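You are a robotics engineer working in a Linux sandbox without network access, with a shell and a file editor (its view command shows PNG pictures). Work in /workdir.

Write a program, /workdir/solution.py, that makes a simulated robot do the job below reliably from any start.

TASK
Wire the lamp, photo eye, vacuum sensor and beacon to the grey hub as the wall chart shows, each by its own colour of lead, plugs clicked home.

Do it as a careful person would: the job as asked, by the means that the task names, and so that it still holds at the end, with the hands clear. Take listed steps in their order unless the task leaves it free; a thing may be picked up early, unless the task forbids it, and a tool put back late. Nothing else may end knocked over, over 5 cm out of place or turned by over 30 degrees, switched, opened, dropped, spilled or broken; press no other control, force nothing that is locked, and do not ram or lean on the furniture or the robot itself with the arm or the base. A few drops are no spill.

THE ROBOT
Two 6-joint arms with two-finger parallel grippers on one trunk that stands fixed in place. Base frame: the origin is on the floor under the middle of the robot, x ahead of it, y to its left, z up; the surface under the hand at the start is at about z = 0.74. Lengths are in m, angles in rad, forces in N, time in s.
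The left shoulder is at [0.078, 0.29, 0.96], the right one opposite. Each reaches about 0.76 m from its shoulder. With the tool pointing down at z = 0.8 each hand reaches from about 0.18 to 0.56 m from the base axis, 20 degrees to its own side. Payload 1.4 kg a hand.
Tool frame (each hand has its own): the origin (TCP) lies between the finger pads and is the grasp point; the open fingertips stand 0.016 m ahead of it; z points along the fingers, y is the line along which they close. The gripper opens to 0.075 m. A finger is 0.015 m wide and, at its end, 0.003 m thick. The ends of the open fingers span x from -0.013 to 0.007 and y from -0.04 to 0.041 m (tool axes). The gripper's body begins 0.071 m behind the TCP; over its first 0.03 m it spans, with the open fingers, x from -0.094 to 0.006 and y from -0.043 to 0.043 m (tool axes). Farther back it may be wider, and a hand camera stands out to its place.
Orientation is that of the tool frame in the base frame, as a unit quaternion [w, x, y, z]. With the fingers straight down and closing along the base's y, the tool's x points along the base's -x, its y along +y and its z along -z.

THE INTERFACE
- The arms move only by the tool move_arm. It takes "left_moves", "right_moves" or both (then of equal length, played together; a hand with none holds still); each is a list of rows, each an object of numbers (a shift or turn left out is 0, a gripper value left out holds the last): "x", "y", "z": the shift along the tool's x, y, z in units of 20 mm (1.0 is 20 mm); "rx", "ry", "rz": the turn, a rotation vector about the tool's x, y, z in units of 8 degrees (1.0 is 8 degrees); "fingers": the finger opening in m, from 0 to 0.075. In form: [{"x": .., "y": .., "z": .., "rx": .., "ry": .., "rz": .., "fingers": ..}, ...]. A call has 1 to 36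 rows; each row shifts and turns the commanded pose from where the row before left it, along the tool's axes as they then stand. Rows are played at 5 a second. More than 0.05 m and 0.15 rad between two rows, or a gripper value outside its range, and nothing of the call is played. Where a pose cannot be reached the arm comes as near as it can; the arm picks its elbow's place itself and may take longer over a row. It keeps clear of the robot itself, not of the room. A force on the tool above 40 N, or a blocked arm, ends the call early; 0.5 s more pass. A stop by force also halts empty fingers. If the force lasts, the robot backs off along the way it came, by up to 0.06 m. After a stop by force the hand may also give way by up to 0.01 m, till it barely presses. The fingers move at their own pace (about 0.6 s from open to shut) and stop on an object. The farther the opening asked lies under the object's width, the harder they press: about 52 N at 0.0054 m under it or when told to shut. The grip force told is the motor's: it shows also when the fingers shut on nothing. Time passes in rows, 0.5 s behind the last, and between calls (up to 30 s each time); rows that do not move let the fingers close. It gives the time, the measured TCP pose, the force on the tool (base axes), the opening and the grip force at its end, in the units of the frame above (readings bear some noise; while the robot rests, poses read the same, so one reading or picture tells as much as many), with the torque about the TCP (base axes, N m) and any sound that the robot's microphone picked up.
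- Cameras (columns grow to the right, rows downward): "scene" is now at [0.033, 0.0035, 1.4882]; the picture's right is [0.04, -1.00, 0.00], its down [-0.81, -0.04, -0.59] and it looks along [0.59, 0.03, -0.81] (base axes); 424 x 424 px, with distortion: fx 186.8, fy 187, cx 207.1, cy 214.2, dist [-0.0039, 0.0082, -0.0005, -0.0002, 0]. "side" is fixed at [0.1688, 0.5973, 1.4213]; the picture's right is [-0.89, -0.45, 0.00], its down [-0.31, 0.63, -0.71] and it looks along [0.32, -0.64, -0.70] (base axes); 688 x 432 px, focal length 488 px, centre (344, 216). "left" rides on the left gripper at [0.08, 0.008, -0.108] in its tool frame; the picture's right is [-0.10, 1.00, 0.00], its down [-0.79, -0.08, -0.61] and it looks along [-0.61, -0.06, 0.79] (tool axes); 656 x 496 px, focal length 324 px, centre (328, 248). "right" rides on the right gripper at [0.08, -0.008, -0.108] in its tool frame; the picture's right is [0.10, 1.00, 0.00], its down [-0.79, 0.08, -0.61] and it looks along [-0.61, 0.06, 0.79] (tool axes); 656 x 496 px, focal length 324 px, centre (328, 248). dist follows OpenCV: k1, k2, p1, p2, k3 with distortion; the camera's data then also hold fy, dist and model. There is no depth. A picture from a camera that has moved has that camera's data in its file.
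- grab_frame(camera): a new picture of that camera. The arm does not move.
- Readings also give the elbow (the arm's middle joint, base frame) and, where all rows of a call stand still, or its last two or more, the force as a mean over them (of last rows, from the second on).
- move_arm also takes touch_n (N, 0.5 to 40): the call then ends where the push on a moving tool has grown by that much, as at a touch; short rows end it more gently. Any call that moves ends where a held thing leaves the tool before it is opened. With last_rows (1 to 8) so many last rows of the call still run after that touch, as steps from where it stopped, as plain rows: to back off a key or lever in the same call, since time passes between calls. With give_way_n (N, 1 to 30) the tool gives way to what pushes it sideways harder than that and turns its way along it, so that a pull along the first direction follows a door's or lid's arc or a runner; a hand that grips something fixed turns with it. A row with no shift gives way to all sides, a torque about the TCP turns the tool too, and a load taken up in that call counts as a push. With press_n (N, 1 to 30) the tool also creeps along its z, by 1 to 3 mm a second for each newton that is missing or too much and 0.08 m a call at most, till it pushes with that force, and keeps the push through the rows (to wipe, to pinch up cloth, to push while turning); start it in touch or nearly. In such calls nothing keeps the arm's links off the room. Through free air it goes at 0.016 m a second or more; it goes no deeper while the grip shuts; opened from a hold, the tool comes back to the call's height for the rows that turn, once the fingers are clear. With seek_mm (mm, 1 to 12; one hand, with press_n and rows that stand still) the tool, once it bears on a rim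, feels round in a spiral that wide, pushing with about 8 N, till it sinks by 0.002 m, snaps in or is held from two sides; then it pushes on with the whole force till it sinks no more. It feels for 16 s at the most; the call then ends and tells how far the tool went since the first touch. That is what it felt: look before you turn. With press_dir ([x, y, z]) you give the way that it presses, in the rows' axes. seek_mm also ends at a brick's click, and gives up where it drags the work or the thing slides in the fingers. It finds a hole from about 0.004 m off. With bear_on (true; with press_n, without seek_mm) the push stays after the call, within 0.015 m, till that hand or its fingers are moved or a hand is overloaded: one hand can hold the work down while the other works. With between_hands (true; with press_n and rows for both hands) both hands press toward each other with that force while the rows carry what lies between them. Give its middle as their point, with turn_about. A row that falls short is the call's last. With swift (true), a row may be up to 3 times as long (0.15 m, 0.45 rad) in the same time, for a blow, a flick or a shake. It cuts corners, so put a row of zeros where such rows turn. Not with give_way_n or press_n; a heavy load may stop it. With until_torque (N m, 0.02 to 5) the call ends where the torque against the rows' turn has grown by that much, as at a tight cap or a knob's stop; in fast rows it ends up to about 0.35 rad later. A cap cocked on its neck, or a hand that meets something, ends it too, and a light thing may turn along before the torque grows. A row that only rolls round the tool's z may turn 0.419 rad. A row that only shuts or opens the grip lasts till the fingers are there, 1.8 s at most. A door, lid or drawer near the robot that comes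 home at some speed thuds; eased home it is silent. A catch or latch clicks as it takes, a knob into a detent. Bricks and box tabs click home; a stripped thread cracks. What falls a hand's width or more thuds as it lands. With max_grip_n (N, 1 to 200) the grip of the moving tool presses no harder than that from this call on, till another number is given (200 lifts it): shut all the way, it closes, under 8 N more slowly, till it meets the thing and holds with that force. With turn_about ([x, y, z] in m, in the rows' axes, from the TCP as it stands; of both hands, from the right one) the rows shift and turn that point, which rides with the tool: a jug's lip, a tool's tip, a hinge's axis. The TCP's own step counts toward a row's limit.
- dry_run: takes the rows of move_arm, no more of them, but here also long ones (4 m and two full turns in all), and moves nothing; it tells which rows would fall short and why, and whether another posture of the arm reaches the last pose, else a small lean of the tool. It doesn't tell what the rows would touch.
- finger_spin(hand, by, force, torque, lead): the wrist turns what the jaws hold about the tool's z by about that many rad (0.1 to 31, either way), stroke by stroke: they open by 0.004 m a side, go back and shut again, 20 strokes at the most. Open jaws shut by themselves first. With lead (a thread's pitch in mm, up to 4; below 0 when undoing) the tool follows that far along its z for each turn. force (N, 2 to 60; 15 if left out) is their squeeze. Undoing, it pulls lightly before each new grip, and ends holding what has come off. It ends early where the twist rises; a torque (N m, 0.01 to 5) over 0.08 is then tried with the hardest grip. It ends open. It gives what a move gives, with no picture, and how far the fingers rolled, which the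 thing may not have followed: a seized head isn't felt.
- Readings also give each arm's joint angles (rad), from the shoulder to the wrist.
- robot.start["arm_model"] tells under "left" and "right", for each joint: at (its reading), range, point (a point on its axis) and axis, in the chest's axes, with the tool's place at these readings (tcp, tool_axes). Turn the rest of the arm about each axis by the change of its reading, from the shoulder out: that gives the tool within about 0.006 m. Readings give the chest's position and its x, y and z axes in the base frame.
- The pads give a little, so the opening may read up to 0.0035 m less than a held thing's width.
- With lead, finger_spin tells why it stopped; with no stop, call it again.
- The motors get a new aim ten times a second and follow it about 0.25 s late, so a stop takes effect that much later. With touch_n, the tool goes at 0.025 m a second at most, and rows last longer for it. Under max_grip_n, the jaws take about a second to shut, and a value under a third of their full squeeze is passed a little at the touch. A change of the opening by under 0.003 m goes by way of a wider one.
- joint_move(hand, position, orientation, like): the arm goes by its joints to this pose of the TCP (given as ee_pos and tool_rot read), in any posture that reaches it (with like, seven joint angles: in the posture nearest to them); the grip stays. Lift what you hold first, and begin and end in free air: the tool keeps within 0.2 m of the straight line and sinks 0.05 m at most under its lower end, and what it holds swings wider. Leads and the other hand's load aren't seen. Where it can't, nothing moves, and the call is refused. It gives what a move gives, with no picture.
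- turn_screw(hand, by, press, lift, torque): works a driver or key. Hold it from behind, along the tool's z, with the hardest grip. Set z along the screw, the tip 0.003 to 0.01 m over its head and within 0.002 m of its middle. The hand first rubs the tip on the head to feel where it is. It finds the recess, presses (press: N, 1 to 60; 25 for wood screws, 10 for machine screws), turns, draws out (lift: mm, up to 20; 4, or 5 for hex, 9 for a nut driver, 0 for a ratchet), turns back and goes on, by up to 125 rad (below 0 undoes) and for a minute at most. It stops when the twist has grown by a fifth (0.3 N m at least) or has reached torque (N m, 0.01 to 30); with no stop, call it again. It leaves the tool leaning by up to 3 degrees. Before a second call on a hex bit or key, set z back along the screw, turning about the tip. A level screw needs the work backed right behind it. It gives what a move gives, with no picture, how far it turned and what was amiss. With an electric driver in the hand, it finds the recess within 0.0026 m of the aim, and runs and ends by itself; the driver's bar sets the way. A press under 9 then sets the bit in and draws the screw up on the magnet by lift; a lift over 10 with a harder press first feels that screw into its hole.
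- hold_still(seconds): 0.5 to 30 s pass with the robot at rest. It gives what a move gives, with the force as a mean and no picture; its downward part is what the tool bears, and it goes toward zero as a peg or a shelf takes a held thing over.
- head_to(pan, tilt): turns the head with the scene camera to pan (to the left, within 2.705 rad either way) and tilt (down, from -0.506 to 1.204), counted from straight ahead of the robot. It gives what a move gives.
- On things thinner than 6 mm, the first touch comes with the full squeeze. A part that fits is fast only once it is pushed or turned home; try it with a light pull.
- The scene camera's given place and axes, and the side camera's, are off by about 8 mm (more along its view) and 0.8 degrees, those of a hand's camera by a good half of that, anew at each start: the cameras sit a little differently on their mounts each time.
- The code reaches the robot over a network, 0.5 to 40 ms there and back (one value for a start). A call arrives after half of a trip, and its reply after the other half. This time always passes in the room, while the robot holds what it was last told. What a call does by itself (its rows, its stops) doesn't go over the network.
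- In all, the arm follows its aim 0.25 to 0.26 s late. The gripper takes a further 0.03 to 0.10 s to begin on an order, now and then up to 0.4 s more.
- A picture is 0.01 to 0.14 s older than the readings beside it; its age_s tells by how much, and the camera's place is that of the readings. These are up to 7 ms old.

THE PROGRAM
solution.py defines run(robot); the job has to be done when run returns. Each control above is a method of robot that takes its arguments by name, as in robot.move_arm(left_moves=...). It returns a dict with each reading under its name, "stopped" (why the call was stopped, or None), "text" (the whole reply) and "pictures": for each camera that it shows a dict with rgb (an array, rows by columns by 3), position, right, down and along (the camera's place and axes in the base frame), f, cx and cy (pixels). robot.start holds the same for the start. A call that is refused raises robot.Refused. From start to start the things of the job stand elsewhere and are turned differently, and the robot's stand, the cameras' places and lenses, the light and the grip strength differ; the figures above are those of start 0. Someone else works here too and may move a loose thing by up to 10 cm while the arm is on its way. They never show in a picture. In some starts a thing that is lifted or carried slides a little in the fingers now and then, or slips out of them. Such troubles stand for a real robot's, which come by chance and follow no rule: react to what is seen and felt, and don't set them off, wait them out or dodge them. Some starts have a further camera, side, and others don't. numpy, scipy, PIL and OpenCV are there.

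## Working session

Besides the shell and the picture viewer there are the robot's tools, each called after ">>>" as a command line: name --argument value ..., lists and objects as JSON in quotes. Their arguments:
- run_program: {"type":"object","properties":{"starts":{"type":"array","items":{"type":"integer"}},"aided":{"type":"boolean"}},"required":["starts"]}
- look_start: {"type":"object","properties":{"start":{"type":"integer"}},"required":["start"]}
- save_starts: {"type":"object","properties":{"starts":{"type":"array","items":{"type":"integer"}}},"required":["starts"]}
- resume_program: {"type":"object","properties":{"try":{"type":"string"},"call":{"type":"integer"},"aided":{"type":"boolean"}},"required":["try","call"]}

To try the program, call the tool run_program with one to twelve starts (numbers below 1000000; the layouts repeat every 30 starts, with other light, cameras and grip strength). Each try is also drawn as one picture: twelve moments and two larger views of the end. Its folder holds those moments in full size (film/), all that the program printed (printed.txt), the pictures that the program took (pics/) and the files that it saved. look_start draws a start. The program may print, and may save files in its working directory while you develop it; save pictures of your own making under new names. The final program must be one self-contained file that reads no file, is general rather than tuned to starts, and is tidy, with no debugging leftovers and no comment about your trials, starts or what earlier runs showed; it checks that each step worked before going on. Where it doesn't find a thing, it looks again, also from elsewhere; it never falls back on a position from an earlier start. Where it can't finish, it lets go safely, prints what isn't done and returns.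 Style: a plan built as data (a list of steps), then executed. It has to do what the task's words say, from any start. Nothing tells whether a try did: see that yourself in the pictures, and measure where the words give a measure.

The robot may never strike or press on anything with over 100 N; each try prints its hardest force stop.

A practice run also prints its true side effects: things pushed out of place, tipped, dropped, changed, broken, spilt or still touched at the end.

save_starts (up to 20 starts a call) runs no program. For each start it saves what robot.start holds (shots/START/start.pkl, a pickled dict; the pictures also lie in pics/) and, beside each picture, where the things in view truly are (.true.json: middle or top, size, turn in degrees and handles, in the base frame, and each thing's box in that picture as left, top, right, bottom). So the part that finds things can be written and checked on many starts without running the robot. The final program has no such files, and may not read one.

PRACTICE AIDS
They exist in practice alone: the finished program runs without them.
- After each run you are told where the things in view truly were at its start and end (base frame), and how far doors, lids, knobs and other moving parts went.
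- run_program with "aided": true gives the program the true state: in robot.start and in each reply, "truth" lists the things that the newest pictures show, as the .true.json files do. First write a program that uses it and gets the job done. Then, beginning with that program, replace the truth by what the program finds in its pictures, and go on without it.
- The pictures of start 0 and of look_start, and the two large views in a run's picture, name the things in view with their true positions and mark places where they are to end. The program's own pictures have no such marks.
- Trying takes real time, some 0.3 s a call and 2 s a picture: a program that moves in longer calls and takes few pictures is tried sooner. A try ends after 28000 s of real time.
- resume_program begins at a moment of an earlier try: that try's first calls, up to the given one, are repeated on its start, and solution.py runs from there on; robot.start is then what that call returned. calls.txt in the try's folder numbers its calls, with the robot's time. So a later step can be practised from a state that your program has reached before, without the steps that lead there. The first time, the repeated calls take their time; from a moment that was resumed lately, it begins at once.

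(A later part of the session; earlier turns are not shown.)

View /tmp/m.png

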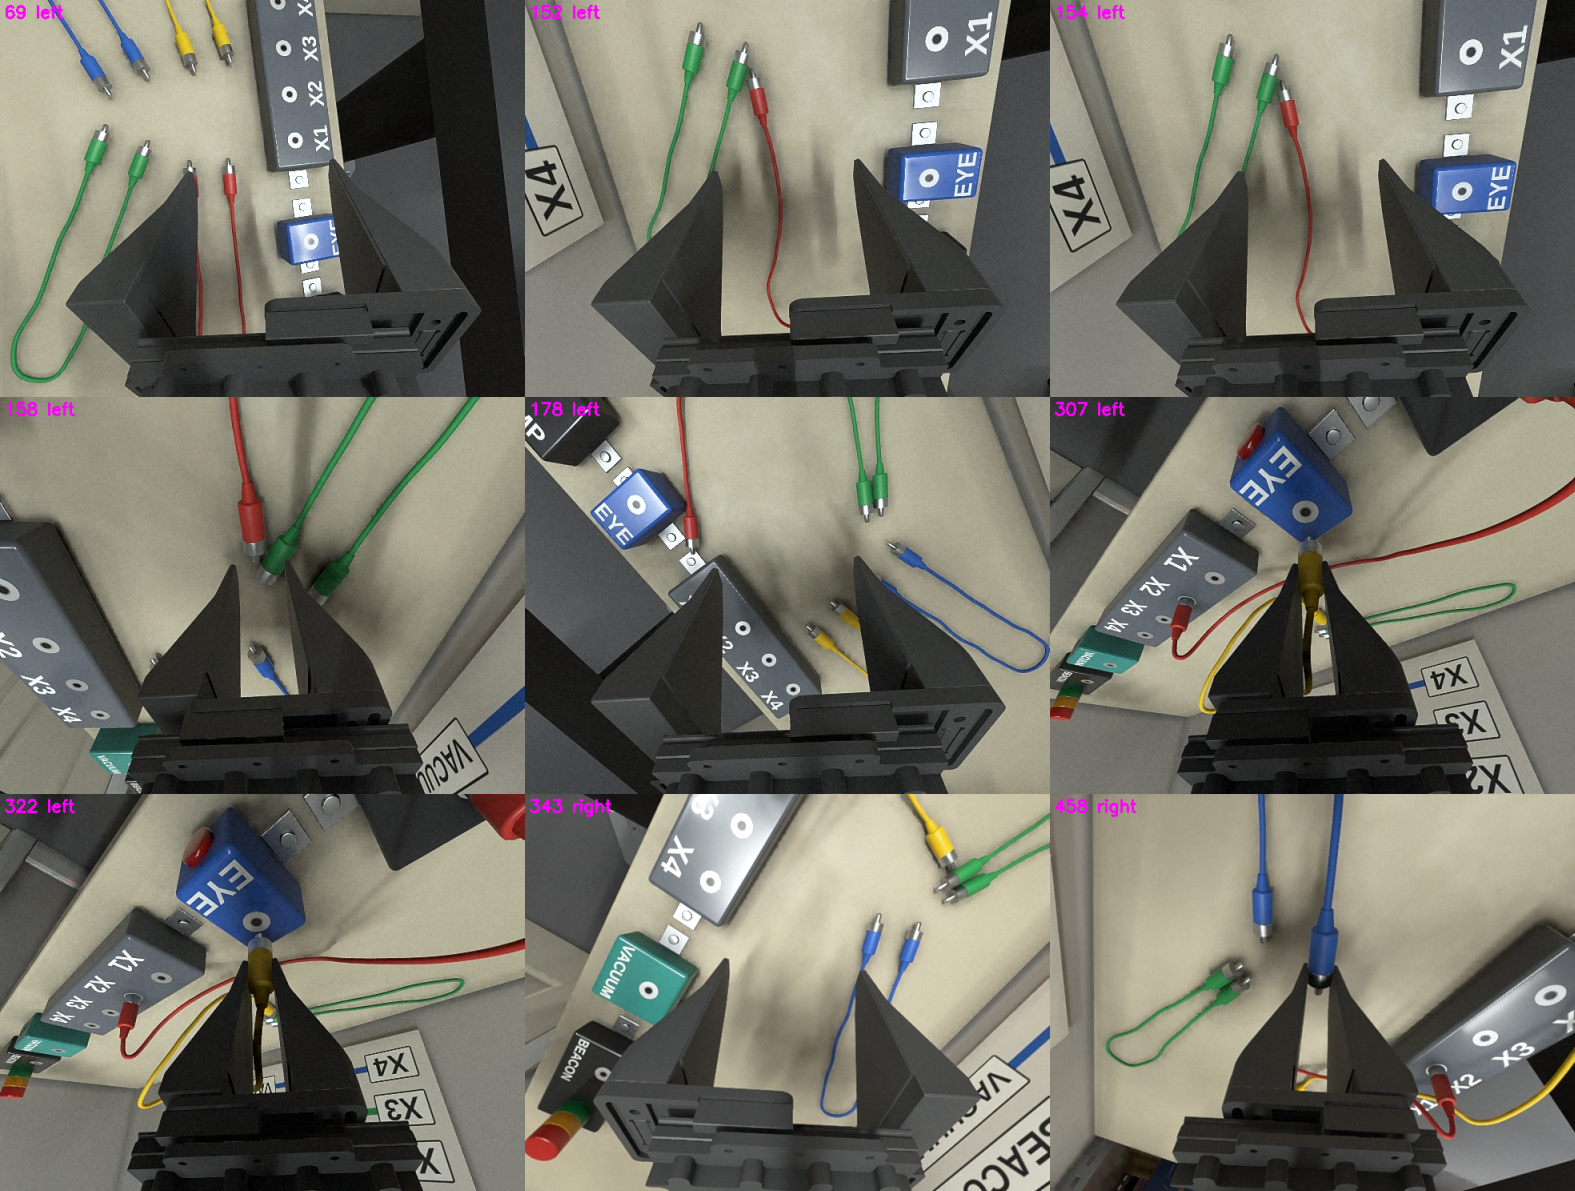

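```bash
cd /workdir && ls && ls runs | tail -20 && cat src/a_core.py src/b_vision.py
```

```text
__pycache__
dev
pics
runs
shots
solution.py
src
start0
003_start0
004_start0
004_start1
004_start13
005_start0
006_start0
007_start0
008_start0
009_start0
010_start0
011_start0
"""Wire the lamp, photo eye, vacuum sensor and beacon to the hub as the wall chart shows.

The plugs lie flat and the sockets face up. So one hand picks a plug up by its front end,
the other takes it from behind, pushes it home and tries it with a light pull.
"""
import itertools
from dataclasses import dataclass, field

import cv2
import numpy as np
from scipy import ndimage
from scipy.spatial.transform import Rotation

UP = np.array([0.0, 0.0, 1.0])
TABLE = 0.74
COLOURS = ("red", "yellow", "green", "blue")

# A plug is measured along its axis from the middle of its coloured body toward the pin.
BODY_RADIUS, BODY_HALF, PIN_END, PIN_LENGTH = 0.0069, 0.0112, 0.0288, 0.008
SEATED = PIN_END - PIN_LENGTH
RING_RADIUS = 0.0085


class Setback(Exception):
    """A step did not work out and may be tried again."""


# ---------------------------------------------------------------- geometry

def norm(v):
    return np.linalg.norm(v, axis=-1)


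def unit(v):
    return v / np.maximum(norm(v), 1e-12)[..., None]


def dot(a, b):
    return (a * b).sum(-1)


def turn(vector):
    return Rotation.from_rotvec(vector).as_matrix()


def rotvec(matrix):
    return Rotation.from_matrix(matrix).as_rotvec()


def apply(R, v):
    return (R @ np.asarray(v)[..., None])[..., 0]


def heading(angle):
    return np.stack([np.cos(angle), np.sin(angle), 0 * angle], -1)


def grid(*axes):
    return [a.ravel() for a in np.meshgrid(*axes, indexing="ij")]


def segment_distance(points, a, b):
    along = np.clip(dot(points - a, b - a) / dot(b - a, b - a), 0, 1)
    return norm(points - a - along[..., None] * (b - a))


def box_distance(points, low, high):
    out = np.maximum(np.subtract(low, points), points - high)
    return norm(np.maximum(out, 0)) + np.minimum(out.max(-1), 0)


# ---------------------------------------------------------------- kinematics

SIDE = {"left": -1, "right": 1}
JOINT_LOW = np.array([-2.583, -1.536, 0.30, -1.536, 0.035, -2.059])
JOINT_HIGH = np.array([3.019, 2.059, 3.054, 1.536, 3.107, 2.059])
UPPER_ARM, FOREARM, WRIST_LINK = 0.264, 0.2523, 0.0739
ELBOW_ZERO, WRIST_ZERO = 1.811, 0.2404
WRIST = np.array([-0.0443, 0.0, -0.1664])
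PAD = np.array([-0.0005, 0.0, 0.0105])
OPEN = 0.075


def arm_base(hand):
    return np.array([0.06, -0.3 * SIDE[hand], 0.96])


def inverse(hand, p, R):
    """Joint angles for tool poses."""
    side = SIDE[hand]
    wrist = p + R @ WRIST - arm_base(hand)
    azimuth = np.arctan2(wrist[..., 1], wrist[..., 0])
    out, x, z = heading(azimuth), R[..., 0], R[..., 2]
    pitch = np.arctan2(-z[..., 2], dot(z, out))
    swing = np.arcsin(np.clip(dot(z, np.cross(UP, out)), -1, 1))
    r = dot(wrist, out) - 0.02 - WRIST_LINK * np.cos(pitch)
    h = wrist[..., 2] + WRIST_LINK * np.sin(pitch)
    d, rise = np.hypot(r, h), np.arctan2(h, r)
    upper, lower = (np.arccos(np.clip((a * a + d * d - b * b) / (2 * a * d), -1, 1))
                    for a, b in ((UPPER_ARM, FOREARM), (FOREARM, UPPER_ARM)))
    shoulder = np.pi / 2 - rise - upper
    level = -out * np.sin(pitch)[..., None] - UP * np.cos(pitch)[..., None]
    roll = np.arctan2(dot(np.cross(level, x), z), dot(level, x))
    return np.stack([side * azimuth, shoulder, lower - rise - shoulder + ELBOW_ZERO,
                     pitch - lower + rise - WRIST_ZERO, np.pi / 2 - side * swing, side * roll], -1)


def chain(hand, q):
    """Tool position and axes, and a point on each joint's axis with that axis."""
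    side = SIDE[hand]
    out = heading(side * q[..., 0])
    across = np.cross(UP, out)
    _, q2, q3, q4, q5, q6 = np.moveaxis(q[..., None], -2, 0)

    def ray(dip):
        return out * np.cos(dip) - UP * np.sin(dip)

    slope = q2 + q3 - ELBOW_ZERO
    pitch, swing, roll = slope + q4 + WRIST_ZERO, side * (np.pi / 2 - q5), side * q6
    base = arm_base(hand) + 0 * out
    shoulder = base + 0.02 * out
    elbow = shoulder + UPPER_ARM * ray(q2 - np.pi / 2)
    cuff = elbow + FOREARM * ray(slope)
    wrist = cuff + WRIST_LINK * ray(pitch)
    z = ray(pitch) * np.cos(swing) + across * np.sin(swing)
    level = ray(pitch + np.pi / 2)
    x = level * np.cos(roll) + np.cross(z, level) * np.sin(roll)
    R = np.stack([x, np.cross(z, x), z], -1)
    points = np.stack([base, shoulder, elbow, cuff, wrist, wrist], -2)
    axes = np.stack([side * UP + 0 * out, across, across, across, side * level, side * z], -2)
    return wrist - R @ WRIST, R, points, axes


def forward(hand, q):
    return chain(hand, q)[:2]


def joint_margin(q):
    return np.minimum(q - JOINT_LOW, JOINT_HIGH - q).min(-1)


def gravity_torque(hand, q):
    p, R, points, axes = chain(hand, q)
    _, shoulder, elbow, cuff, wrist, _ = np.moveaxis(points, -2, 0)
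    masses = (((shoulder + elbow) / 2, 1.0, 1), (elbow, 0.4, 1), ((elbow + cuff) / 2, 0.7, 2),
              (cuff, 0.3, 2), (wrist, 0.4, 3), (p + R @ [-0.035, 0, -0.1], 0.9, 5))
    return sum(dot(np.cross(place[..., None, :] - points, -9.81 * mass * UP), axes) * (np.arange(6) <= link)
               for place, mass, link in masses)


# Balls (x, y, z, radius in the tool frame) that fill one finger and the rest of the hand.
FINGER_BALLS = np.array([
    [2, 1.3, 13, 3.5], [-4, 1.3, 13, 3.5], [2, 2, 6, 4], [-9, 2, 6, 4], [1, 3, -3, 5], [-16, 3, -2, 5],
    [-1, 4, -14, 7], [-23, 4, -12, 7], [-3, 8, -30, 10], [-20, 8, -30, 10], [-34, 6, -26, 8],
    [-6, 11, -50, 14], [-28, 11, -50, 14], [-48, 9, -42, 11], [-68, 11, -54, 12]]) / 1000
HAND_BALLS = np.array(
    [[x, y, -86, 21] for x in (-78, -44, -10) for y in (-28, 0, 28)]
    + [[-44, 0, -125, 36], [15, 0, -128, 14], [40, 0, -128, 14], [62, 0, -128, 14], [88, 0, -118, 28]]) / 1000
ARM_RADII = [0.06, 0.05, 0.045, 0.045, 0.045, 0.045, 0.04, 0.04]
BALL_RADII = np.r_[FINGER_BALLS[:, 3], FINGER_BALLS[:, 3], HAND_BALLS[:, 3], ARM_RADII]


def hand_balls(width):
    finger = FINGER_BALLS[:, :3] + [0, width / 2, 0]
    return np.vstack([finger, finger * [1, -1, 1], HAND_BALLS[:, :3]])


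def arm_balls(hand, q, width):
    p, R, points, axes = chain(hand, q)
    elbow, cuff, wrist = np.moveaxis(points[..., 2:5, :], -2, 0)
    links = [elbow + (cuff - elbow) * t for t in np.linspace(0, 1, 6)]
    links += [wrist, wrist - 0.045 * SIDE[hand] * axes[..., 4, :]]
    return np.concatenate([p[..., None, :] + hand_balls(width) @ np.swapaxes(R, -1, -2), np.stack(links, -2)], -2)


def grasp_axes(axis, closing, angle):
    """Tool axes that close along `closing`, with `axis` turned by `angle` from z toward x."""
    angle = np.asarray(angle)[..., None]
    third = np.cross(closing, axis)
    z = axis * np.cos(angle) - third * np.sin(angle)
    return np.stack([np.cross(closing, z), closing + 0 * z, z], -1)


# ---------------------------------------------------------------- pictures

# Hue, its tolerance and the least saturation of each lead, on OpenCV's scales.
HUES = {"red": (2, 8, 115), "yellow": (24, 6, 145), "green": (66, 14, 75), "blue": (110, 8, 105)}
FINGER_OUTLINE = np.array([[7.9, 20.8, -49.6], [6.2, 7.1, -12.3], [5.6, 2.55, 16.25], [4.7, 0.1, 15.75],
                           [-5.5, 0.1, 15.9], [-17.8, 0.05, 1.8], [-43.7, 1.7, -27.4]]) / 1000
FINGER_ROOT = np.array([[6, 1, -12], [8, 24, -70], [8, 3, -70], [-80, 2, -50], [-80, 20, -70]]) / 1000
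PLUG_PROFILE = np.array([[-0.035, 0.002], [-0.0231, 0.002], [-0.023, 0.0028], [-BODY_HALF - 1e-4, 0.0044],
                         [-BODY_HALF, BODY_RADIUS], [BODY_HALF, BODY_RADIUS]]).T
# Outline samples: place along the plug, share of the way round to its limb, and rim (front 1, rear -1, none 0).
PLUG_SAMPLES = np.array(
    [(s, side, 0) for side in (1, -1) for s in np.r_[np.linspace(-0.009, 0.009, 7), np.linspace(-0.021, -0.014, 4)]]
    + [(rim * BODY_HALF, share, rim) for rim in (1, -1) for share in np.linspace(-0.85, 0.85, 11)]).T
CIRCLE = heading(np.arange(36) * np.pi / 18)


@dataclass
class Plug:
    colour: str
    centre: np.ndarray
    axis: np.ndarray

    def moved(self, p, R):
        return Plug(self.colour, p + R @ self.centre, R @ self.axis)

    def seen_from(self, p, R):
        return self.moved(-R.T @ p, R.T)


def nominal_mount(hand):
    side = SIDE[hand]
    axes = [[0.0975 * side, -0.7868, -0.6094], [0.9952, 0.0773 * side, 0.0597 * side], [0, -0.6124, 0.7906]]
    return np.array([0.0798, -0.008 * side, -0.108]), turn(rotvec(axes))


def picture_axes(picture):
    return turn(rotvec(np.transpose([picture["right"], picture["down"], picture["along"]])))


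class View:
    """A picture with its camera's place and axes."""

    def __init__(self, picture, place, axes):
        self.rgb = np.ascontiguousarray(picture["rgb"], np.uint8)
        self.focal, self.middle = picture["f"], np.array([picture["cx"], picture["cy"]]) - 0.5
        self.place, self.axes = place, axes
        self.free = np.ones(self.rgb.shape[:2], np.uint8)
        self.tool = None
        r, g, b = np.moveaxis(self.rgb.astype(np.float32), 2, 0)
        self.shade = {"dark": -(r + g + b) / 3, "white": np.minimum(r, np.minimum(g, 1.2 * b)), "red": r - 1.25 * g,
                      "yellow": np.minimum(r, g) - 1.35 * b, "green": g - np.maximum(r, b), "blue": b - 1.1 * g}
        hsv = cv2.cvtColor(cv2.GaussianBlur(self.rgb, (0, 0), 0.8), cv2.COLOR_RGB2HSV)
        hue, saturation, value = np.moveaxis(hsv.astype(np.int16), 2, 0)
        self.mask = {colour: ((abs((hue - middle + 90) % 180 - 90) < reach) & (saturation > least) & (value > 25))
                     .astype(np.uint8) for colour, (middle, reach, least) in HUES.items()}

    def project(self, points):
        local = (points - self.place) @ self.axes
        return local[..., :2] / np.maximum(local[..., 2:], 1e-3) * self.focal + self.middle

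    def ray(self, pixels):
        flat = (pixels - self.middle) / self.focal
        return unit(np.concatenate([flat, np.ones_like(flat[..., :1])], -1) @ self.axes.T)

    def on_level(self, pixels, z):
        ray = self.ray(pixels)
        return self.place + ray * (z - self.place[2]) / np.minimum(ray[..., 2:], -1e-3)

    def scale(self, points):
        """Pixels to the metre at these points."""
        return self.focal / np.maximum((points - self.place) @ self.axes[:, 2], 1e-3)

    def shows(self, points):
        return sample(self.free, self.project(points), 0) > 0

    def hide(self, corners):
        hull = cv2.convexHull(np.round(self.project(corners)).astype(np.int32))
        cv2.fillConvexPoly(self.free, hull, 0)
        cv2.polylines(self.free, [hull], True, 0, 3)

    def hide_hand(self, p, R, width):
        self.tool = (p, R)
        tip = np.vstack([FINGER_OUTLINE[1:6], FINGER_ROOT[:1]])
        root = np.vstack([FINGER_OUTLINE[[0, 1, 5, 6]], FINGER_ROOT])
        for part, side in itertools.product((tip, root), (1, -1)):
            self.hide(p + (part + [0, width / 2, 0]) * [1, side, 1] @ R.T)
        self.hide(p + np.transpose(grid([0.008, -0.09], [-0.052, 0.052], [-0.056, -0.1])) @ R.T)

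    def normals(self, points, tangents):
        pixels = self.project(points)
        step = unit(self.project(points + 1e-4 * tangents) - pixels)
        return pixels, step[..., ::-1] * [-1, 1]


def sample(image, pixels, order=1):
    flat = pixels.reshape(-1, 2)
    return ndimage.map_coordinates(image, [flat[:, 1], flat[:, 0]], np.float32, order).reshape(pixels.shape[:-1])


def find_edges(image, pixels, normals, reach):
    """The steepest fall of the image along each normal, and its strength."""
    steps = np.arange(-reach - 1, reach + 1.01, 0.5)
    values = sample(image, pixels[:, None] + normals[:, None] * steps[:, None])
    fall = -ndimage.gaussian_filter1d(values, 1.6, axis=1, order=1, mode="nearest")
    best = fall[:, 1:-1].argmax(1) + 1
    before, peak, after = (fall[np.arange(len(best)), best + k] for k in (-1, 0, 1))
    shift = steps[best] + 0.5 * np.clip(0.5 * (before - after) / (before - 2 * peak + after - 1e-6), -1, 1)
    return pixels + normals * shift[:, None], peak * ((peak >= before) & (peak >= after))


def refine(misfit, x, rounds):
    """Robust least squares; the last len(x) misfits are the prior."""
    for _ in range(rounds):
        r = misfit(x)
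        J = np.stack([(misfit(x + step) - r) / 1e-6 for step in 1e-6 * np.eye(len(x))], 1)
        weights = np.r_[1 / (1 + r[:-len(x)] ** 2 / 4), np.ones(len(x))]
        x = x - np.linalg.solve(J.T @ (J * weights[:, None]), J.T @ (r * weights))
    return x


def finger_edges(width):
    points, tangents = [], []
    for side in (1, -1):
        corners = (FINGER_OUTLINE + [0, width / 2, 0]) * [1, side, 1]
        for a, b, count in zip(corners, corners[1:], (10, 8, 2, 5, 4, 8)):
            points += list(np.linspace(a, b, count + 2)[1:-1])
            tangents += [side * unit(b - a)] * count
    return np.array(points), np.array(tangents)


def fit_mount(hand, shots):
    """Where the camera sits on the hand, from pictures of the fingers, and the share of outline that fits."""
    place, axes = nominal_mount(hand)
    views = [(View(picture, place, axes), *finger_edges(width)) for picture, width in shots]
    x, spread = np.zeros(6), np.repeat([0.0045, 0.005], 3)

    def mount(x):
        for view, _, _ in views:
            view.place, view.axes = place + x[:3], turn(x[3:]) @ axes

    def misfit(x):
        mount(x)
        return np.concatenate([dot(view.project(points) - edges, normals) * 10 / reach
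                               for view, points, edges, normals in found] + [x / spread])

    for reach in (40, 25, 15, 8, 4, 3):
        mount(x)
        found = []
        for view, points, tangents in views:
            pixels, normals = view.normals(points, tangents)
            edges, strength = find_edges(view.shade["dark"], pixels, normals, reach)
            found.append((view, points, edges, normals * (strength > 2)[:, None]))
        x = refine(misfit, x, 4)
    rest = misfit(x)[:-6]
    return (place + x[:3], turn(x[3:]) @ axes), np.mean((abs(rest) < 2) & (rest != 0))


def ring_spots(view):
    """Pixels where a bright disc has a dark hole in its middle."""
    spots = []
    for level in range(60, 230, 12):
        bright = (view.shade["white"] > level).astype(np.uint8)
        contours, tree = cv2.findContours(bright, cv2.RETR_CCOMP, cv2.CHAIN_APPROX_NONE)
        for index, hole in enumerate(contours):
            parent = tree[0, index, 3]
            if parent < 0 or len(hole) < 8 or not 20 < len(contours[parent]) < 250:
                continue
            middle, size, _ = cv2.fitEllipse(contours[parent])
            area = cv2.contourArea(contours[parent])
            if (abs(area - np.pi * size[0] * size[1] / 4) < 0.04 * area
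                    and norm(hole[:, 0].mean(0) - middle) < 0.08 * max(size)
                    and 0.06 * area < cv2.contourArea(hole) < 0.4 * area
                    and all(norm(spot - middle) > 4 for spot in spots)):
                spots.append(np.array(middle))
    return np.reshape(spots, (-1, 2))


def find_ring(view, guess, span):
    """The middle of a socket's white ring within `span` of the guess, or None."""
    if view.shows(guess + RING_RADIUS * CIRCLE).mean() < 0.5 or unit(view.place - guess)[2] < 0.35:
        return None
    white = view.shade["white"]
    steps = np.arange(-span, span + 1e-4, 0.001)
    tries = guess + np.transpose(grid(steps, steps, [0]))
    inner, outer = (sample(white, view.project(tries[:, None] + (RING_RADIUS + d) * CIRCLE)) for d in (-0.001, 0.001))
    start = centre = tries[np.tanh(5 * (inner - outer) / (inner + outer + 10)).mean(1).argmax()]

    def misfit(x):
        return np.r_[4 * dot(view.project(x + RING_RADIUS * CIRCLE) - edges, normals)[good], (x - start) / 0.006]

    for reach in (3, 2):
        pixels, normals = view.normals(centre + RING_RADIUS * CIRCLE, np.cross(UP, CIRCLE))
        edges, strength = find_edges(white, pixels, normals, reach)
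        good = (strength > max(2, 0.3 * np.median(strength))) & (sample(view.free, edges, 0) > 0)
        centre = refine(misfit, centre, 3)
    if (abs(misfit(centre)[:-3]) < 2).sum() < 0.55 * len(CIRCLE) or norm(centre - start) > 0.07 * norm(view.place - start):
        return None
    return view.on_level(view.project(centre), guess[2])


def plug_outline(view, centre, axis):
    """Pixels on the outline of the coloured part of plugs, with their outward normals."""
    along, share, rim = PLUG_SAMPLES
    centre, axis = centre[..., None, :], axis[..., None, :]
    ahead = dot(view.place - centre, axis)
    toward = view.place - centre - axis * ahead[..., None]
    limb = np.arccos(BODY_RADIUS / np.maximum(norm(toward), BODY_RADIUS))
    angle = np.where((rim < 0) & (ahead < -BODY_HALF), np.pi + share * (np.pi - limb), share * limb)[..., None]
    radial = np.cos(angle) * unit(toward) + np.sin(angle) * np.cross(axis, unit(toward))
    points = centre + along[:, None] * axis + np.interp(along, *PLUG_PROFILE)[:, None] * radial
    pixels, normals = view.normals(points, np.where(rim[:, None] == 0, axis, np.cross(axis, radial)))
    outward = view.project(points + 1e-4 * np.where(rim[:, None] == 0, radial, rim[:, None] * axis)) - pixels
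    return pixels, normals * np.sign(dot(normals, outward))[..., None]


def plug_covers(view, centre, axis, pixels):
    depths = norm(centre - view.place) + np.linspace(-0.035, 0.035, 71)
    points = view.place - centre + view.ray(pixels)[:, None] * depths[:, None]
    along = points @ axis
    return (dot(points, points) - along ** 2 < np.interp(along, *PLUG_PROFILE, left=0, right=0) ** 2).any(1)


def plug_scores(view, colour, centres, axes, slack):
    """How much of each outline has the lead's colour just inside it and not just outside."""
    pixels, normals = plug_outline(view, centres, axes)
    step = normals * slack * view.scale(centres)[..., None, None]
    inside, outside = sample(view.mask[colour], pixels - step), sample(view.mask[colour], pixels + step)
    return np.where(sample(view.free, pixels - step, 0) > 0, inside - outside, 0.4).mean(-1)


def fit_plug(view, start, prior, frame, place_spread, axis_spread):
    """Fit the outline, from `start`, with the spreads of `prior` given along the frame's axes.

    Gives the plug and the share of its visible outline that fits.
    """
    spread = np.r_[place_spread, axis_spread]

    def pose(x):
        return prior.centre + frame @ x[:3], unit(prior.axis + frame @ x[3:])

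    def misfit(x):
        return np.r_[dot(plug_outline(view, *pose(x))[0] - edges, normals)[good] * 4 / reach, x / spread]

    x = np.r_[(start.centre - prior.centre) @ frame, (start.axis - prior.axis) @ frame]
    for reach in (5, 3, 2):
        pixels, normals = plug_outline(view, *pose(x))
        edges, strength = find_edges(view.shade[prior.colour], pixels, normals, reach)
        visible = ~plug_covers(view, *pose(x), pixels + 1.5 * normals) & (sample(view.free, pixels - normals, 0) > 0)
        good = visible & (strength > 1.0)
        x = refine(misfit, x, 2)
    return Plug(prior.colour, *pose(x)), (abs(misfit(x)[:-6]) < 2).sum() / max(visible.sum(), 16)


def find_lying(view, colour, level, allowed):
    """Plugs of one colour that lie flat on a surface at this height, at places that are allowed."""
    thickness = cv2.distanceTransform(view.mask[colour] & view.free, cv2.DIST_L2, 5)
    rows, columns = np.nonzero(thickness > 2.5)
    seeds = view.on_level(np.c_[columns, rows], level + BODY_RADIUS)
    ratio = thickness[rows, columns] / (BODY_RADIUS * view.scale(seeds))
    seeds = seeds[(ratio > 0.7) & (ratio < 2.2) & (unit(view.place - seeds)[:, 2] > 0.4)]
    seeds = seeds[np.unique(np.round(seeds[:, :2] / 0.002), axis=0, return_index=True)[1]]
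    seeds = seeds[allowed(seeds)]
    if not len(seeds):
        return []
    scores = np.array([plug_scores(view, colour, seeds, axis, 0.0016) for axis in CIRCLE])
    best, plugs = scores.max(0), []
    while best.max() > 0.45:
        index = best.argmax()
        guesses = [Plug(colour, seeds[index], way * CIRCLE[scores[:, index].argmax()]) for way in (1, -1)]
        fits = [fit_plug(view, guess, guess, np.eye(3), [0.005, 0.005, 0.002], [0.3, 0.3, 0.03]) for guess in guesses]
        merits = [share + plug_scores(view, colour, plug.centre, plug.axis, 0.0016) for plug, share in fits]
        plug = fits[np.argmax(merits)][0]
        if max(merits) > 1.2 and all(norm(plug.centre - other.centre) > 0.011 for other in plugs):
            plugs.append(plug)
        best[norm(seeds - seeds[index]) < 0.011] = 0
    return plugs
```

```bash
cd /workdir && cat src/c_world.py src/d_arm.py
```

```text
# ---------------------------------------------------------------- the bench

# The bolted row, from the hub's middle: each socket's offset along y and its height over the table.
ROW = {"lamp": (0.3, 0.04), "eye": (0.185, 0.04), "X1": (0.075, 0.0325), "X2": (0.025, 0.0325),
       "X3": (-0.025, 0.0325), "X4": (-0.075, 0.0325), "vacuum": (-0.19, 0.0365), "beacon": (-0.307, 0.0305)}
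# How far the housing under a socket reaches to the right and to the left.
HOUSINGS = {"lamp": (0.04, 0.04), "eye": (0.023, 0.023), "X2": (0.126, 0.076), "vacuum": (0.034, 0.034),
            "beacon": (0.086, 0.036)}
TOWER = np.array([-0.012, -0.055, 0.0])
WALL_BEHIND, EDGE_BEFORE = 0.305, 0.07
PLATFORM = ([-0.3, -0.41, 0.845], [0.172, 0.41, 0.895])
HEAD_POLE = ([-0.1, -0.07, 0.8], [0.08, 0.07, 1.7])
TRAVEL_FLOOR = 0.8


class Calibration:
    """Estimates the sockets' places together with each arm's errors from sightings of the rings.

    An arm has six joint offsets, six sags under load, a shift of its tool and a turn of its camera.
    """

    ARM_MEAN = np.r_[[0] * 9, [0.01] * 3, [0] * 6]
    ARM_SPREAD = np.r_[[0.035] * 6, 1e-5, 0.002, 0.003, 0.01, 0.015, 0.03, [0.0015] * 3, [0.003] * 3]
    JOINT_PLAY, PIXEL_NOISE = 0.0025, 0.4
    PART = {"left": slice(0, 18), "right": slice(18, 36)}

    def __init__(self):
        row = np.array([[0.33, 0.04 + y, TABLE + z] for y, z in ROW.values()])
        swing = np.cross(UP, row - row.mean(0)).ravel()
        self.spread = np.diag(np.r_[self.ARM_SPREAD, self.ARM_SPREAD, [0.002, 0.002, 0.0015] * len(ROW)] ** 2)
        self.spread[36:, 36:] += np.tile(np.diag([0.12, 0.1, 0.001]) ** 2, (len(ROW), len(ROW)))
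        self.spread[36:, 36:] += 0.02 ** 2 * np.outer(swing, swing)
        self.prior = np.r_[self.ARM_MEAN, self.ARM_MEAN, row.ravel()]
        self.prior_weight = np.linalg.inv(self.spread)
        self.state = self.prior.copy()
        self.mounts = {hand: nominal_mount(hand) for hand in SIDE}
        self.sightings = []

    @property
    def sockets(self):
        return dict(zip(ROW, self.state[36:].reshape(-1, 3)))

    def joint_error(self, hand, q):
        errors = self.state[self.PART[hand]]
        return errors[:6] + errors[6:12] * gravity_torque(hand, q)

    def tool_shift(self, hand):
        return self.state[self.PART[hand]][12:15]

    def poses(self, hand, q, state):
        """The true poses of the tool and its camera at these joint readings."""
        errors = state[..., self.PART[hand]]
        p, R = forward(hand, q + errors[..., :6] + errors[..., 6:12] * gravity_torque(hand, q))
        p, carrier = p + apply(R, errors[..., 12:15]), R @ turn(errors[..., 15:])
        return (p, R), (p + carrier @ self.mounts[hand][0], carrier @ self.mounts[hand][1])

    def predict(self, hand, q, focal):
        """Where the rings show from the picture's middle, how that varies with the state, and its noise."""
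        states = self.state + 1e-6 * np.eye(len(self.state) + 1, len(self.state), -1)
        place, axes = self.poses(hand, q, states)[1]
        local = (states[:, 36:].reshape(len(states), -1, 3) - place[:, None]) @ axes
        pixels = (focal * local[..., :2] / np.maximum(local[..., 2:], 0.02)).reshape(len(states), -1)
        J = (pixels[1:] - pixels[0]).T / 1e-6
        play = self.JOINT_PLAY * J[:, self.PART[hand]][:, :6]
        return pixels[0], J, play @ play.T + self.PIXEL_NOISE ** 2 * np.eye(len(J))

    def match(self, hand, q, view):
        """Tell which ring in the picture is which socket; empty unless one reading is clearly the best."""
        spots = ring_spots(view) - view.middle
        expected, J, noise = self.predict(hand, q, view.focal)
        spread = J @ self.spread @ J.T + noise
        spread += np.diag(2 + 5e-4 * np.diag(spread))

        def surprise(pairs):
            rows = pixel_rows(pairs)
            miss = spots[list(pairs.values())].ravel() - expected[rows]
            return miss @ np.linalg.solve(spread[np.ix_(rows, rows)], miss)

        near = np.flatnonzero(norm(expected.reshape(-1, 2)) < 2 * view.focal)
        options = [pair for pair in itertools.product(near, range(len(spots))) if surprise(dict([pair])) < 16]
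        readings = []
        for seed in options:
            pairs = dict([seed])
            while more := [{**pairs, k: j} for k, j in options if k not in pairs and j not in pairs.values()]:
                grown = min(more, key=surprise)
                if surprise(grown) > surprise(pairs) + 14:
                    break
                pairs = grown
            readings.append((12 * len(pairs) - surprise(pairs), pairs))
        merit, best = max(readings, key=lambda reading: reading[0], default=(0, {}))
        rival = max((other for other, pairs in readings if not pairs.items() & best.items()), default=0)
        return {k: spots[j] for k, j in best.items()} if len(best) >= 3 and merit > rival + 7 else {}

    def add(self, hand, q, focal, rings):
        self.sightings.append((hand, q, focal, pixel_rows(rings), np.ravel(list(rings.values()))))
        for _ in range(4 if len(self.sightings) < 25 else 1):
            weight, pull = self.prior_weight.copy(), self.prior_weight @ (self.prior - self.state)
            for *shot, rows, seen in self.sightings:
                expected, J, noise = self.predict(*shot)
                miss, trust = seen - expected[rows], np.linalg.inv(noise[np.ix_(rows, rows)])
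                trust /= np.sqrt(1 + miss @ trust @ miss / (3 * len(rows)))
                weight += J[rows].T @ trust @ J[rows]
                pull += J[rows].T @ trust @ miss
            self.spread = np.linalg.inv(weight)
            self.state = self.state + self.spread @ pull


def pixel_rows(rings):
    return [2 * ring + k for ring in rings for k in (0, 1)]


@dataclass
class Bench:
    """What is known of the bench: the row, the plugs that stand in it and those last seen lying."""
    calibration: Calibration = field(default_factory=Calibration)
    plugged: dict = field(default_factory=dict)
    lying: list = field(default_factory=list)

    @property
    def sockets(self):
        return self.calibration.sockets

    @property
    def hub(self):
        return (self.sockets["X2"] + self.sockets["X3"]) / 2

    def housings(self):
        return [(self.sockets[name] - [0.047, right, 0.1], self.sockets[name] + [0.023, left, 0])
                for name, (right, left) in HOUSINGS.items()]

    def support(self, points):
        """The height of the surface under these points."""
        height = np.full(points.shape[:-1], TABLE)
        for low, high in self.housings():
            height = np.where(box_distance(points[..., :2], low[:2], high[:2]) < 0, high[2], height)
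        return height

    def on_table(self, points):
        offset = (points - self.hub)[..., :2]
        return box_distance(offset, [-EDGE_BEFORE - 0.01, -0.58], [WALL_BEHIND + 0.01, 0.47]) < 0

    def tower_distance(self, points):
        foot = self.sockets["beacon"] + TOWER
        return segment_distance(points, foot, foot + 0.065 * UP) - 0.018

    def distance(self, points, travelling=False):
        """How far points are from all that is fixed, the table aside. Travel also keeps over the leads."""
        gaps = [box_distance(points, *PLATFORM), box_distance(points, *HEAD_POLE)]
        if not self.calibration.sightings:
            gaps += [points[..., 2] - 0.85, 0.51 - points[..., 0], 0.46 - points[..., 1]]
            return np.minimum.reduce(gaps)
        gaps += [self.hub[0] + WALL_BEHIND - points[..., 0], self.hub[1] + 0.52 - points[..., 1],
                 self.tower_distance(points)]
        gaps += [points[..., 2] - TRAVEL_FLOOR] if travelling else [box_distance(points, *box) for box in self.housings()]
        height, radius = (0.05, 0.03) if travelling else (0.04, BODY_RADIUS)
        gaps += [segment_distance(points, self.sockets[name], self.sockets[name] + height * UP) - radius
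                 for name in self.plugged]
        return np.minimum.reduce(gaps)


# ---------------------------------------------------------------- the arms

STIFFNESS = np.array([75.0, 75.0, 75.0, 20.0, 20.0, 8.0])
ROW_SHIFT, ROW_TURN, MOST_ROWS = 0.02, np.radians(8), 36
CLEAR_SIGHT = unit(np.array([-0.33, 0.0, 0.944]))


class Arm:
    """One arm. Poses and joint angles are true ones unless they are called readings or aims."""

    def __init__(self, robot, hand, bench):
        self.robot, self.hand, self.bench = robot, hand, bench
        self.calibration = bench.calibration
        self.reply = robot.start
        self.aim = self.reading()
        self.other = None
        self.held = None

    def reading(self):
        w, x, y, z = self.reply[f"{self.hand}_tool_rot"]
        return np.array(self.reply[f"{self.hand}_ee_pos"]), Rotation.from_quat([x, y, z, w]).as_matrix()

    @property
    def width(self):
        return self.reply[f"{self.hand}_width"]

    @property
    def force(self):
        return np.array(self.reply.get(f"{self.hand}_mean force", self.reply[f"{self.hand}_force"]))

    @property
    def pose(self):
        return self.calibration.poses(self.hand, inverse(self.hand, *self.reading()), self.calibration.state)[0]

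    @property
    def joints(self):
        return self.joints_for(*self.pose)

    def joints_for(self, p, R):
        return inverse(self.hand, p - R @ self.calibration.tool_shift(self.hand), R)

    def aim_for(self, q):
        return forward(self.hand, q - self.calibration.joint_error(self.hand, q))

    def margin(self, q):
        offsets = self.calibration.state[Calibration.PART[self.hand]][:6]
        return np.minimum(joint_margin(q), joint_margin(q - offsets))

    def effort(self, q):
        """A cost for going to postures: the way there, and nearness to the joints' limits."""
        margin = self.margin(q)
        return np.where(margin > 0.07, 0.15 * norm(q - self.joints) + 3 * np.maximum(0.25 - margin, 0), np.inf)

    def room(self, q, width, travelling=False):
        """The gap between each ball of the arm and what stands round it."""
        return self.bench.distance(arm_balls(self.hand, q, width), travelling) - BALL_RADII

    def travel_gap(self, q, width):
        mine, theirs = arm_balls(self.hand, q, width), arm_balls(self.other.hand, self.other.joints, self.other.width)
        between = np.sqrt(abs(dot(mine, mine)[..., None] + dot(theirs, theirs) - 2 * mine @ theirs.T)) - BALL_RADII
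        return np.minimum(self.room(q, width, True), between.min(-1) - BALL_RADII).min(-1)

    def play(self, aims, width=None, rest=0):
        """Send the tool through these aims, one to a row."""
        rows = []
        for p, R in aims:
            before, axes = self.aim
            steps = np.r_[(p - before) @ axes / ROW_SHIFT, rotvec(axes.T @ R) / ROW_TURN]
            rows.append(dict(zip(("x", "y", "z", "rx", "ry", "rz"), steps.tolist())))
            self.aim = (p, R)
        rows += [{"x": 0.0} for _ in range(rest)]
        if width is not None:
            rows[0]["fingers"] = float(width)
        for first in range(0, len(rows), MOST_ROWS):
            try:
                self.reply = self.robot.move_arm(**{f"{self.hand}_moves": rows[first:first + MOST_ROWS]})
                self.other.reply, trouble = self.reply, self.reply["stopped"]
            except self.robot.Refused as refusal:
                trouble = str(refusal)
            if trouble:
                self.aim = self.reading()
                raise Setback(trouble)

    def follow(self, path, step, width=None, rest=0):
        """Play a dense path of aims in rows no longer than `step`."""
        p, R = path
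        turns = norm(rotvec(np.swapaxes(R[:-1], 1, 2) @ R[1:]))
        length = np.cumsum(np.maximum(norm(np.diff(p, axis=0)) / step, turns / 0.12))
        marks = np.linspace(0, length[-1], int(length[-1]) + 2)[1:-1]
        self.play([(p[i], R[i]) for i in [*np.searchsorted(length, marks) + 1, -1]], width, rest)

    def aim_at(self, p, R, step=0.012, width=None, rest=0):
        share = np.linspace(0, 1, 300)[:, None]
        before, axes = self.aim
        self.follow((before + share * (p - before), axes @ turn(share * rotvec(axes.T @ R))), step, width, rest)

    def slide(self, p, R, step=0.012, width=None, rest=0):
        """Move the tool in a straight line."""
        self.aim_at(*self.aim_for(self.joints_for(p, R)), step, width, rest)

    def shift(self, offset, step=0.012, rest=0):
        self.aim_at(self.aim[0] + offset, self.aim[1], step, rest=rest)

    def settle(self, p, R, tolerance=0.001):
        """Lead the aim on until the soft joints have brought the tool to this pose."""
        wanted, axes = self.aim_for(self.joints_for(p, R))
        for _ in range(5):
            at, turned = self.reading()
            twist = rotvec(axes @ turned.T)
            if norm(wanted - at) < tolerance and norm(twist) < 0.025:
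                return
            gain = 1.0 if norm(wanted - at) > 0.006 else 0.8
            self.aim_at(self.aim[0] + gain * (wanted - at), turn(0.7 * twist) @ self.aim[1])
            if norm(self.aim[0] - self.reading()[0]) > 0.025:
                raise Setback(f"the {self.hand} hand is held back")

    def route(self, goal, width):
        """A path of joint angles that keeps clear: straight for the tool or the joints, bent aside if need be."""
        start = self.joints
        need = min(0.02, self.travel_gap(np.array([start, goal]), width).min() - 0.003)

        def path(straight, bend, count):
            share = np.linspace(0, 1, count)[:, None]
            p, R = forward(self.hand, start + share * (goal - start))
            p = p + straight * (p[0] + share * (p[-1] - p[0]) - p)
            return inverse(self.hand, p + np.minimum(1, 2 * np.sin(np.pi * share)) * bend, R)

        bends = sorted(np.transpose(grid([0, 0.05, -0.05, 0.11], [0, 0.08, -0.08], [0, 0.03, 0.07, 0.13])), key=norm)
        least_margin = min(0.05, self.margin(start) - 0.01)
        for bend, straight in itertools.product(bends, (1, 0.5, 0)):
            q = path(straight, bend, 40)
            if self.margin(q).min() > least_margin and self.travel_gap(q, width).min() > need:
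                return path(straight, bend, 900)
        raise Setback(f"no clear way for the {self.hand} arm")

    def travel(self, goal, width=None, rest=1):
        p, R = self.aim_for(self.route(goal, max(self.width, width or 0)))
        fade = np.linspace(1, 0, len(p))[:, None]
        path = p + fade * (self.aim[0] - p[0]), turn(fade * rotvec(self.aim[1] @ R[0].T)) @ R
        self.follow(path, 0.025 if self.held else 0.038, width, rest)
        if norm(self.aim[0] - self.reading()[0]) > 0.025:
            self.aim_at(*self.reading())
            raise Setback(f"the {self.hand} hand is held back")

    def grip(self, width):
        self.play([], width, rest=3)

    def park(self):
        goal = inverse(self.hand, np.array([0.28, -0.35 * SIDE[self.hand], 0.98]), np.diag([-1.0, 1.0, -1.0]))
        if norm(goal - self.joints) > 0.2:
            self.travel(goal, rest=0)

    def exert(self, force, point):
        """Aim so that the joints' springs push with this force at a point of the held plug."""
        q = inverse(self.hand, *self.reading())
        p, R, points, axes = chain(self.hand, q)
        torque = np.cross(axes, p + R @ point - points) @ force
        self.aim_at(*forward(self.hand, np.clip(q + torque / STIFFNESS, JOINT_LOW, JOINT_HIGH)), 0.007, rest=2)

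    def picture(self):
        return self.robot.grab_frame(camera=self.hand)["pictures"][self.hand]

    def look(self, learn=False):
        """Take a picture; with `learn`, the rings in it first improve the calibration."""
        picture, calibration = self.picture(), self.calibration
        place, axes = nominal_mount(self.hand)
        R = picture_axes(picture) @ axes.T
        q = inverse(self.hand, picture["position"] - R @ place, R)
        tool, camera = calibration.poses(self.hand, q, calibration.state)
        view = View(picture, *camera)
        view.hide_hand(*tool, self.width)

        def add(rings):
            calibration.add(self.hand, q, view.focal, rings)
            view.tool, (view.place, view.axes) = calibration.poses(self.hand, q, calibration.state)

        if learn and self.sighting_count() < 5:
            if not (rings := calibration.match(self.hand, q, view)):
                return view
            add(rings)
            calibration.sightings.pop()
        if learn:
            found = [find_ring(view, socket, 0.008) for socket in calibration.sockets.values()]
            if rings := {k: view.project(ring) - view.middle for k, ring in enumerate(found) if ring is not None}:
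                add(rings)
        return view

    def sighting_count(self):
        return sum(sighting[0] == self.hand for sighting in self.calibration.sightings)

    def viewpoints(self, target, distances, leans):
        """Postures in the clear from which the camera sees the target, and how far each leans."""
        distance, lean, toward, roll = grid(distances, leans, np.arange(8) * np.pi / 4, np.arange(12) * np.pi / 6)
        level = turn([0, np.arcsin(-CLEAR_SIGHT[0]), 0]) @ np.diag([-1.0, 1.0, -1.0])
        R = turn(heading(toward) * lean[:, None]) @ turn(roll[:, None] * UP) @ level
        p = target - distance[:, None] * (R @ CLEAR_SIGHT) - R @ nominal_mount(self.hand)[0]
        q = self.joints_for(p, R)
        good = np.flatnonzero((self.margin(q) > 0.12) & ((lean > 0) | (toward == 0)))
        good = good[self.travel_gap(q[good], OPEN) > (0.025 if self.sighting_count() > 3 else 0.045)]
        if not len(good):
            raise Setback(f"the {self.hand} camera cannot get a view")
        return q[good], lean[good]

    def look_at(self, target, distance):
        q, lean = self.viewpoints(target, [distance, distance + 0.04], [0, 0.2, 0.4, 0.65])
        self.travel(q[np.argmin(self.effort(q) + 2 * lean)], OPEN)
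        return self.look(learn=True)
```

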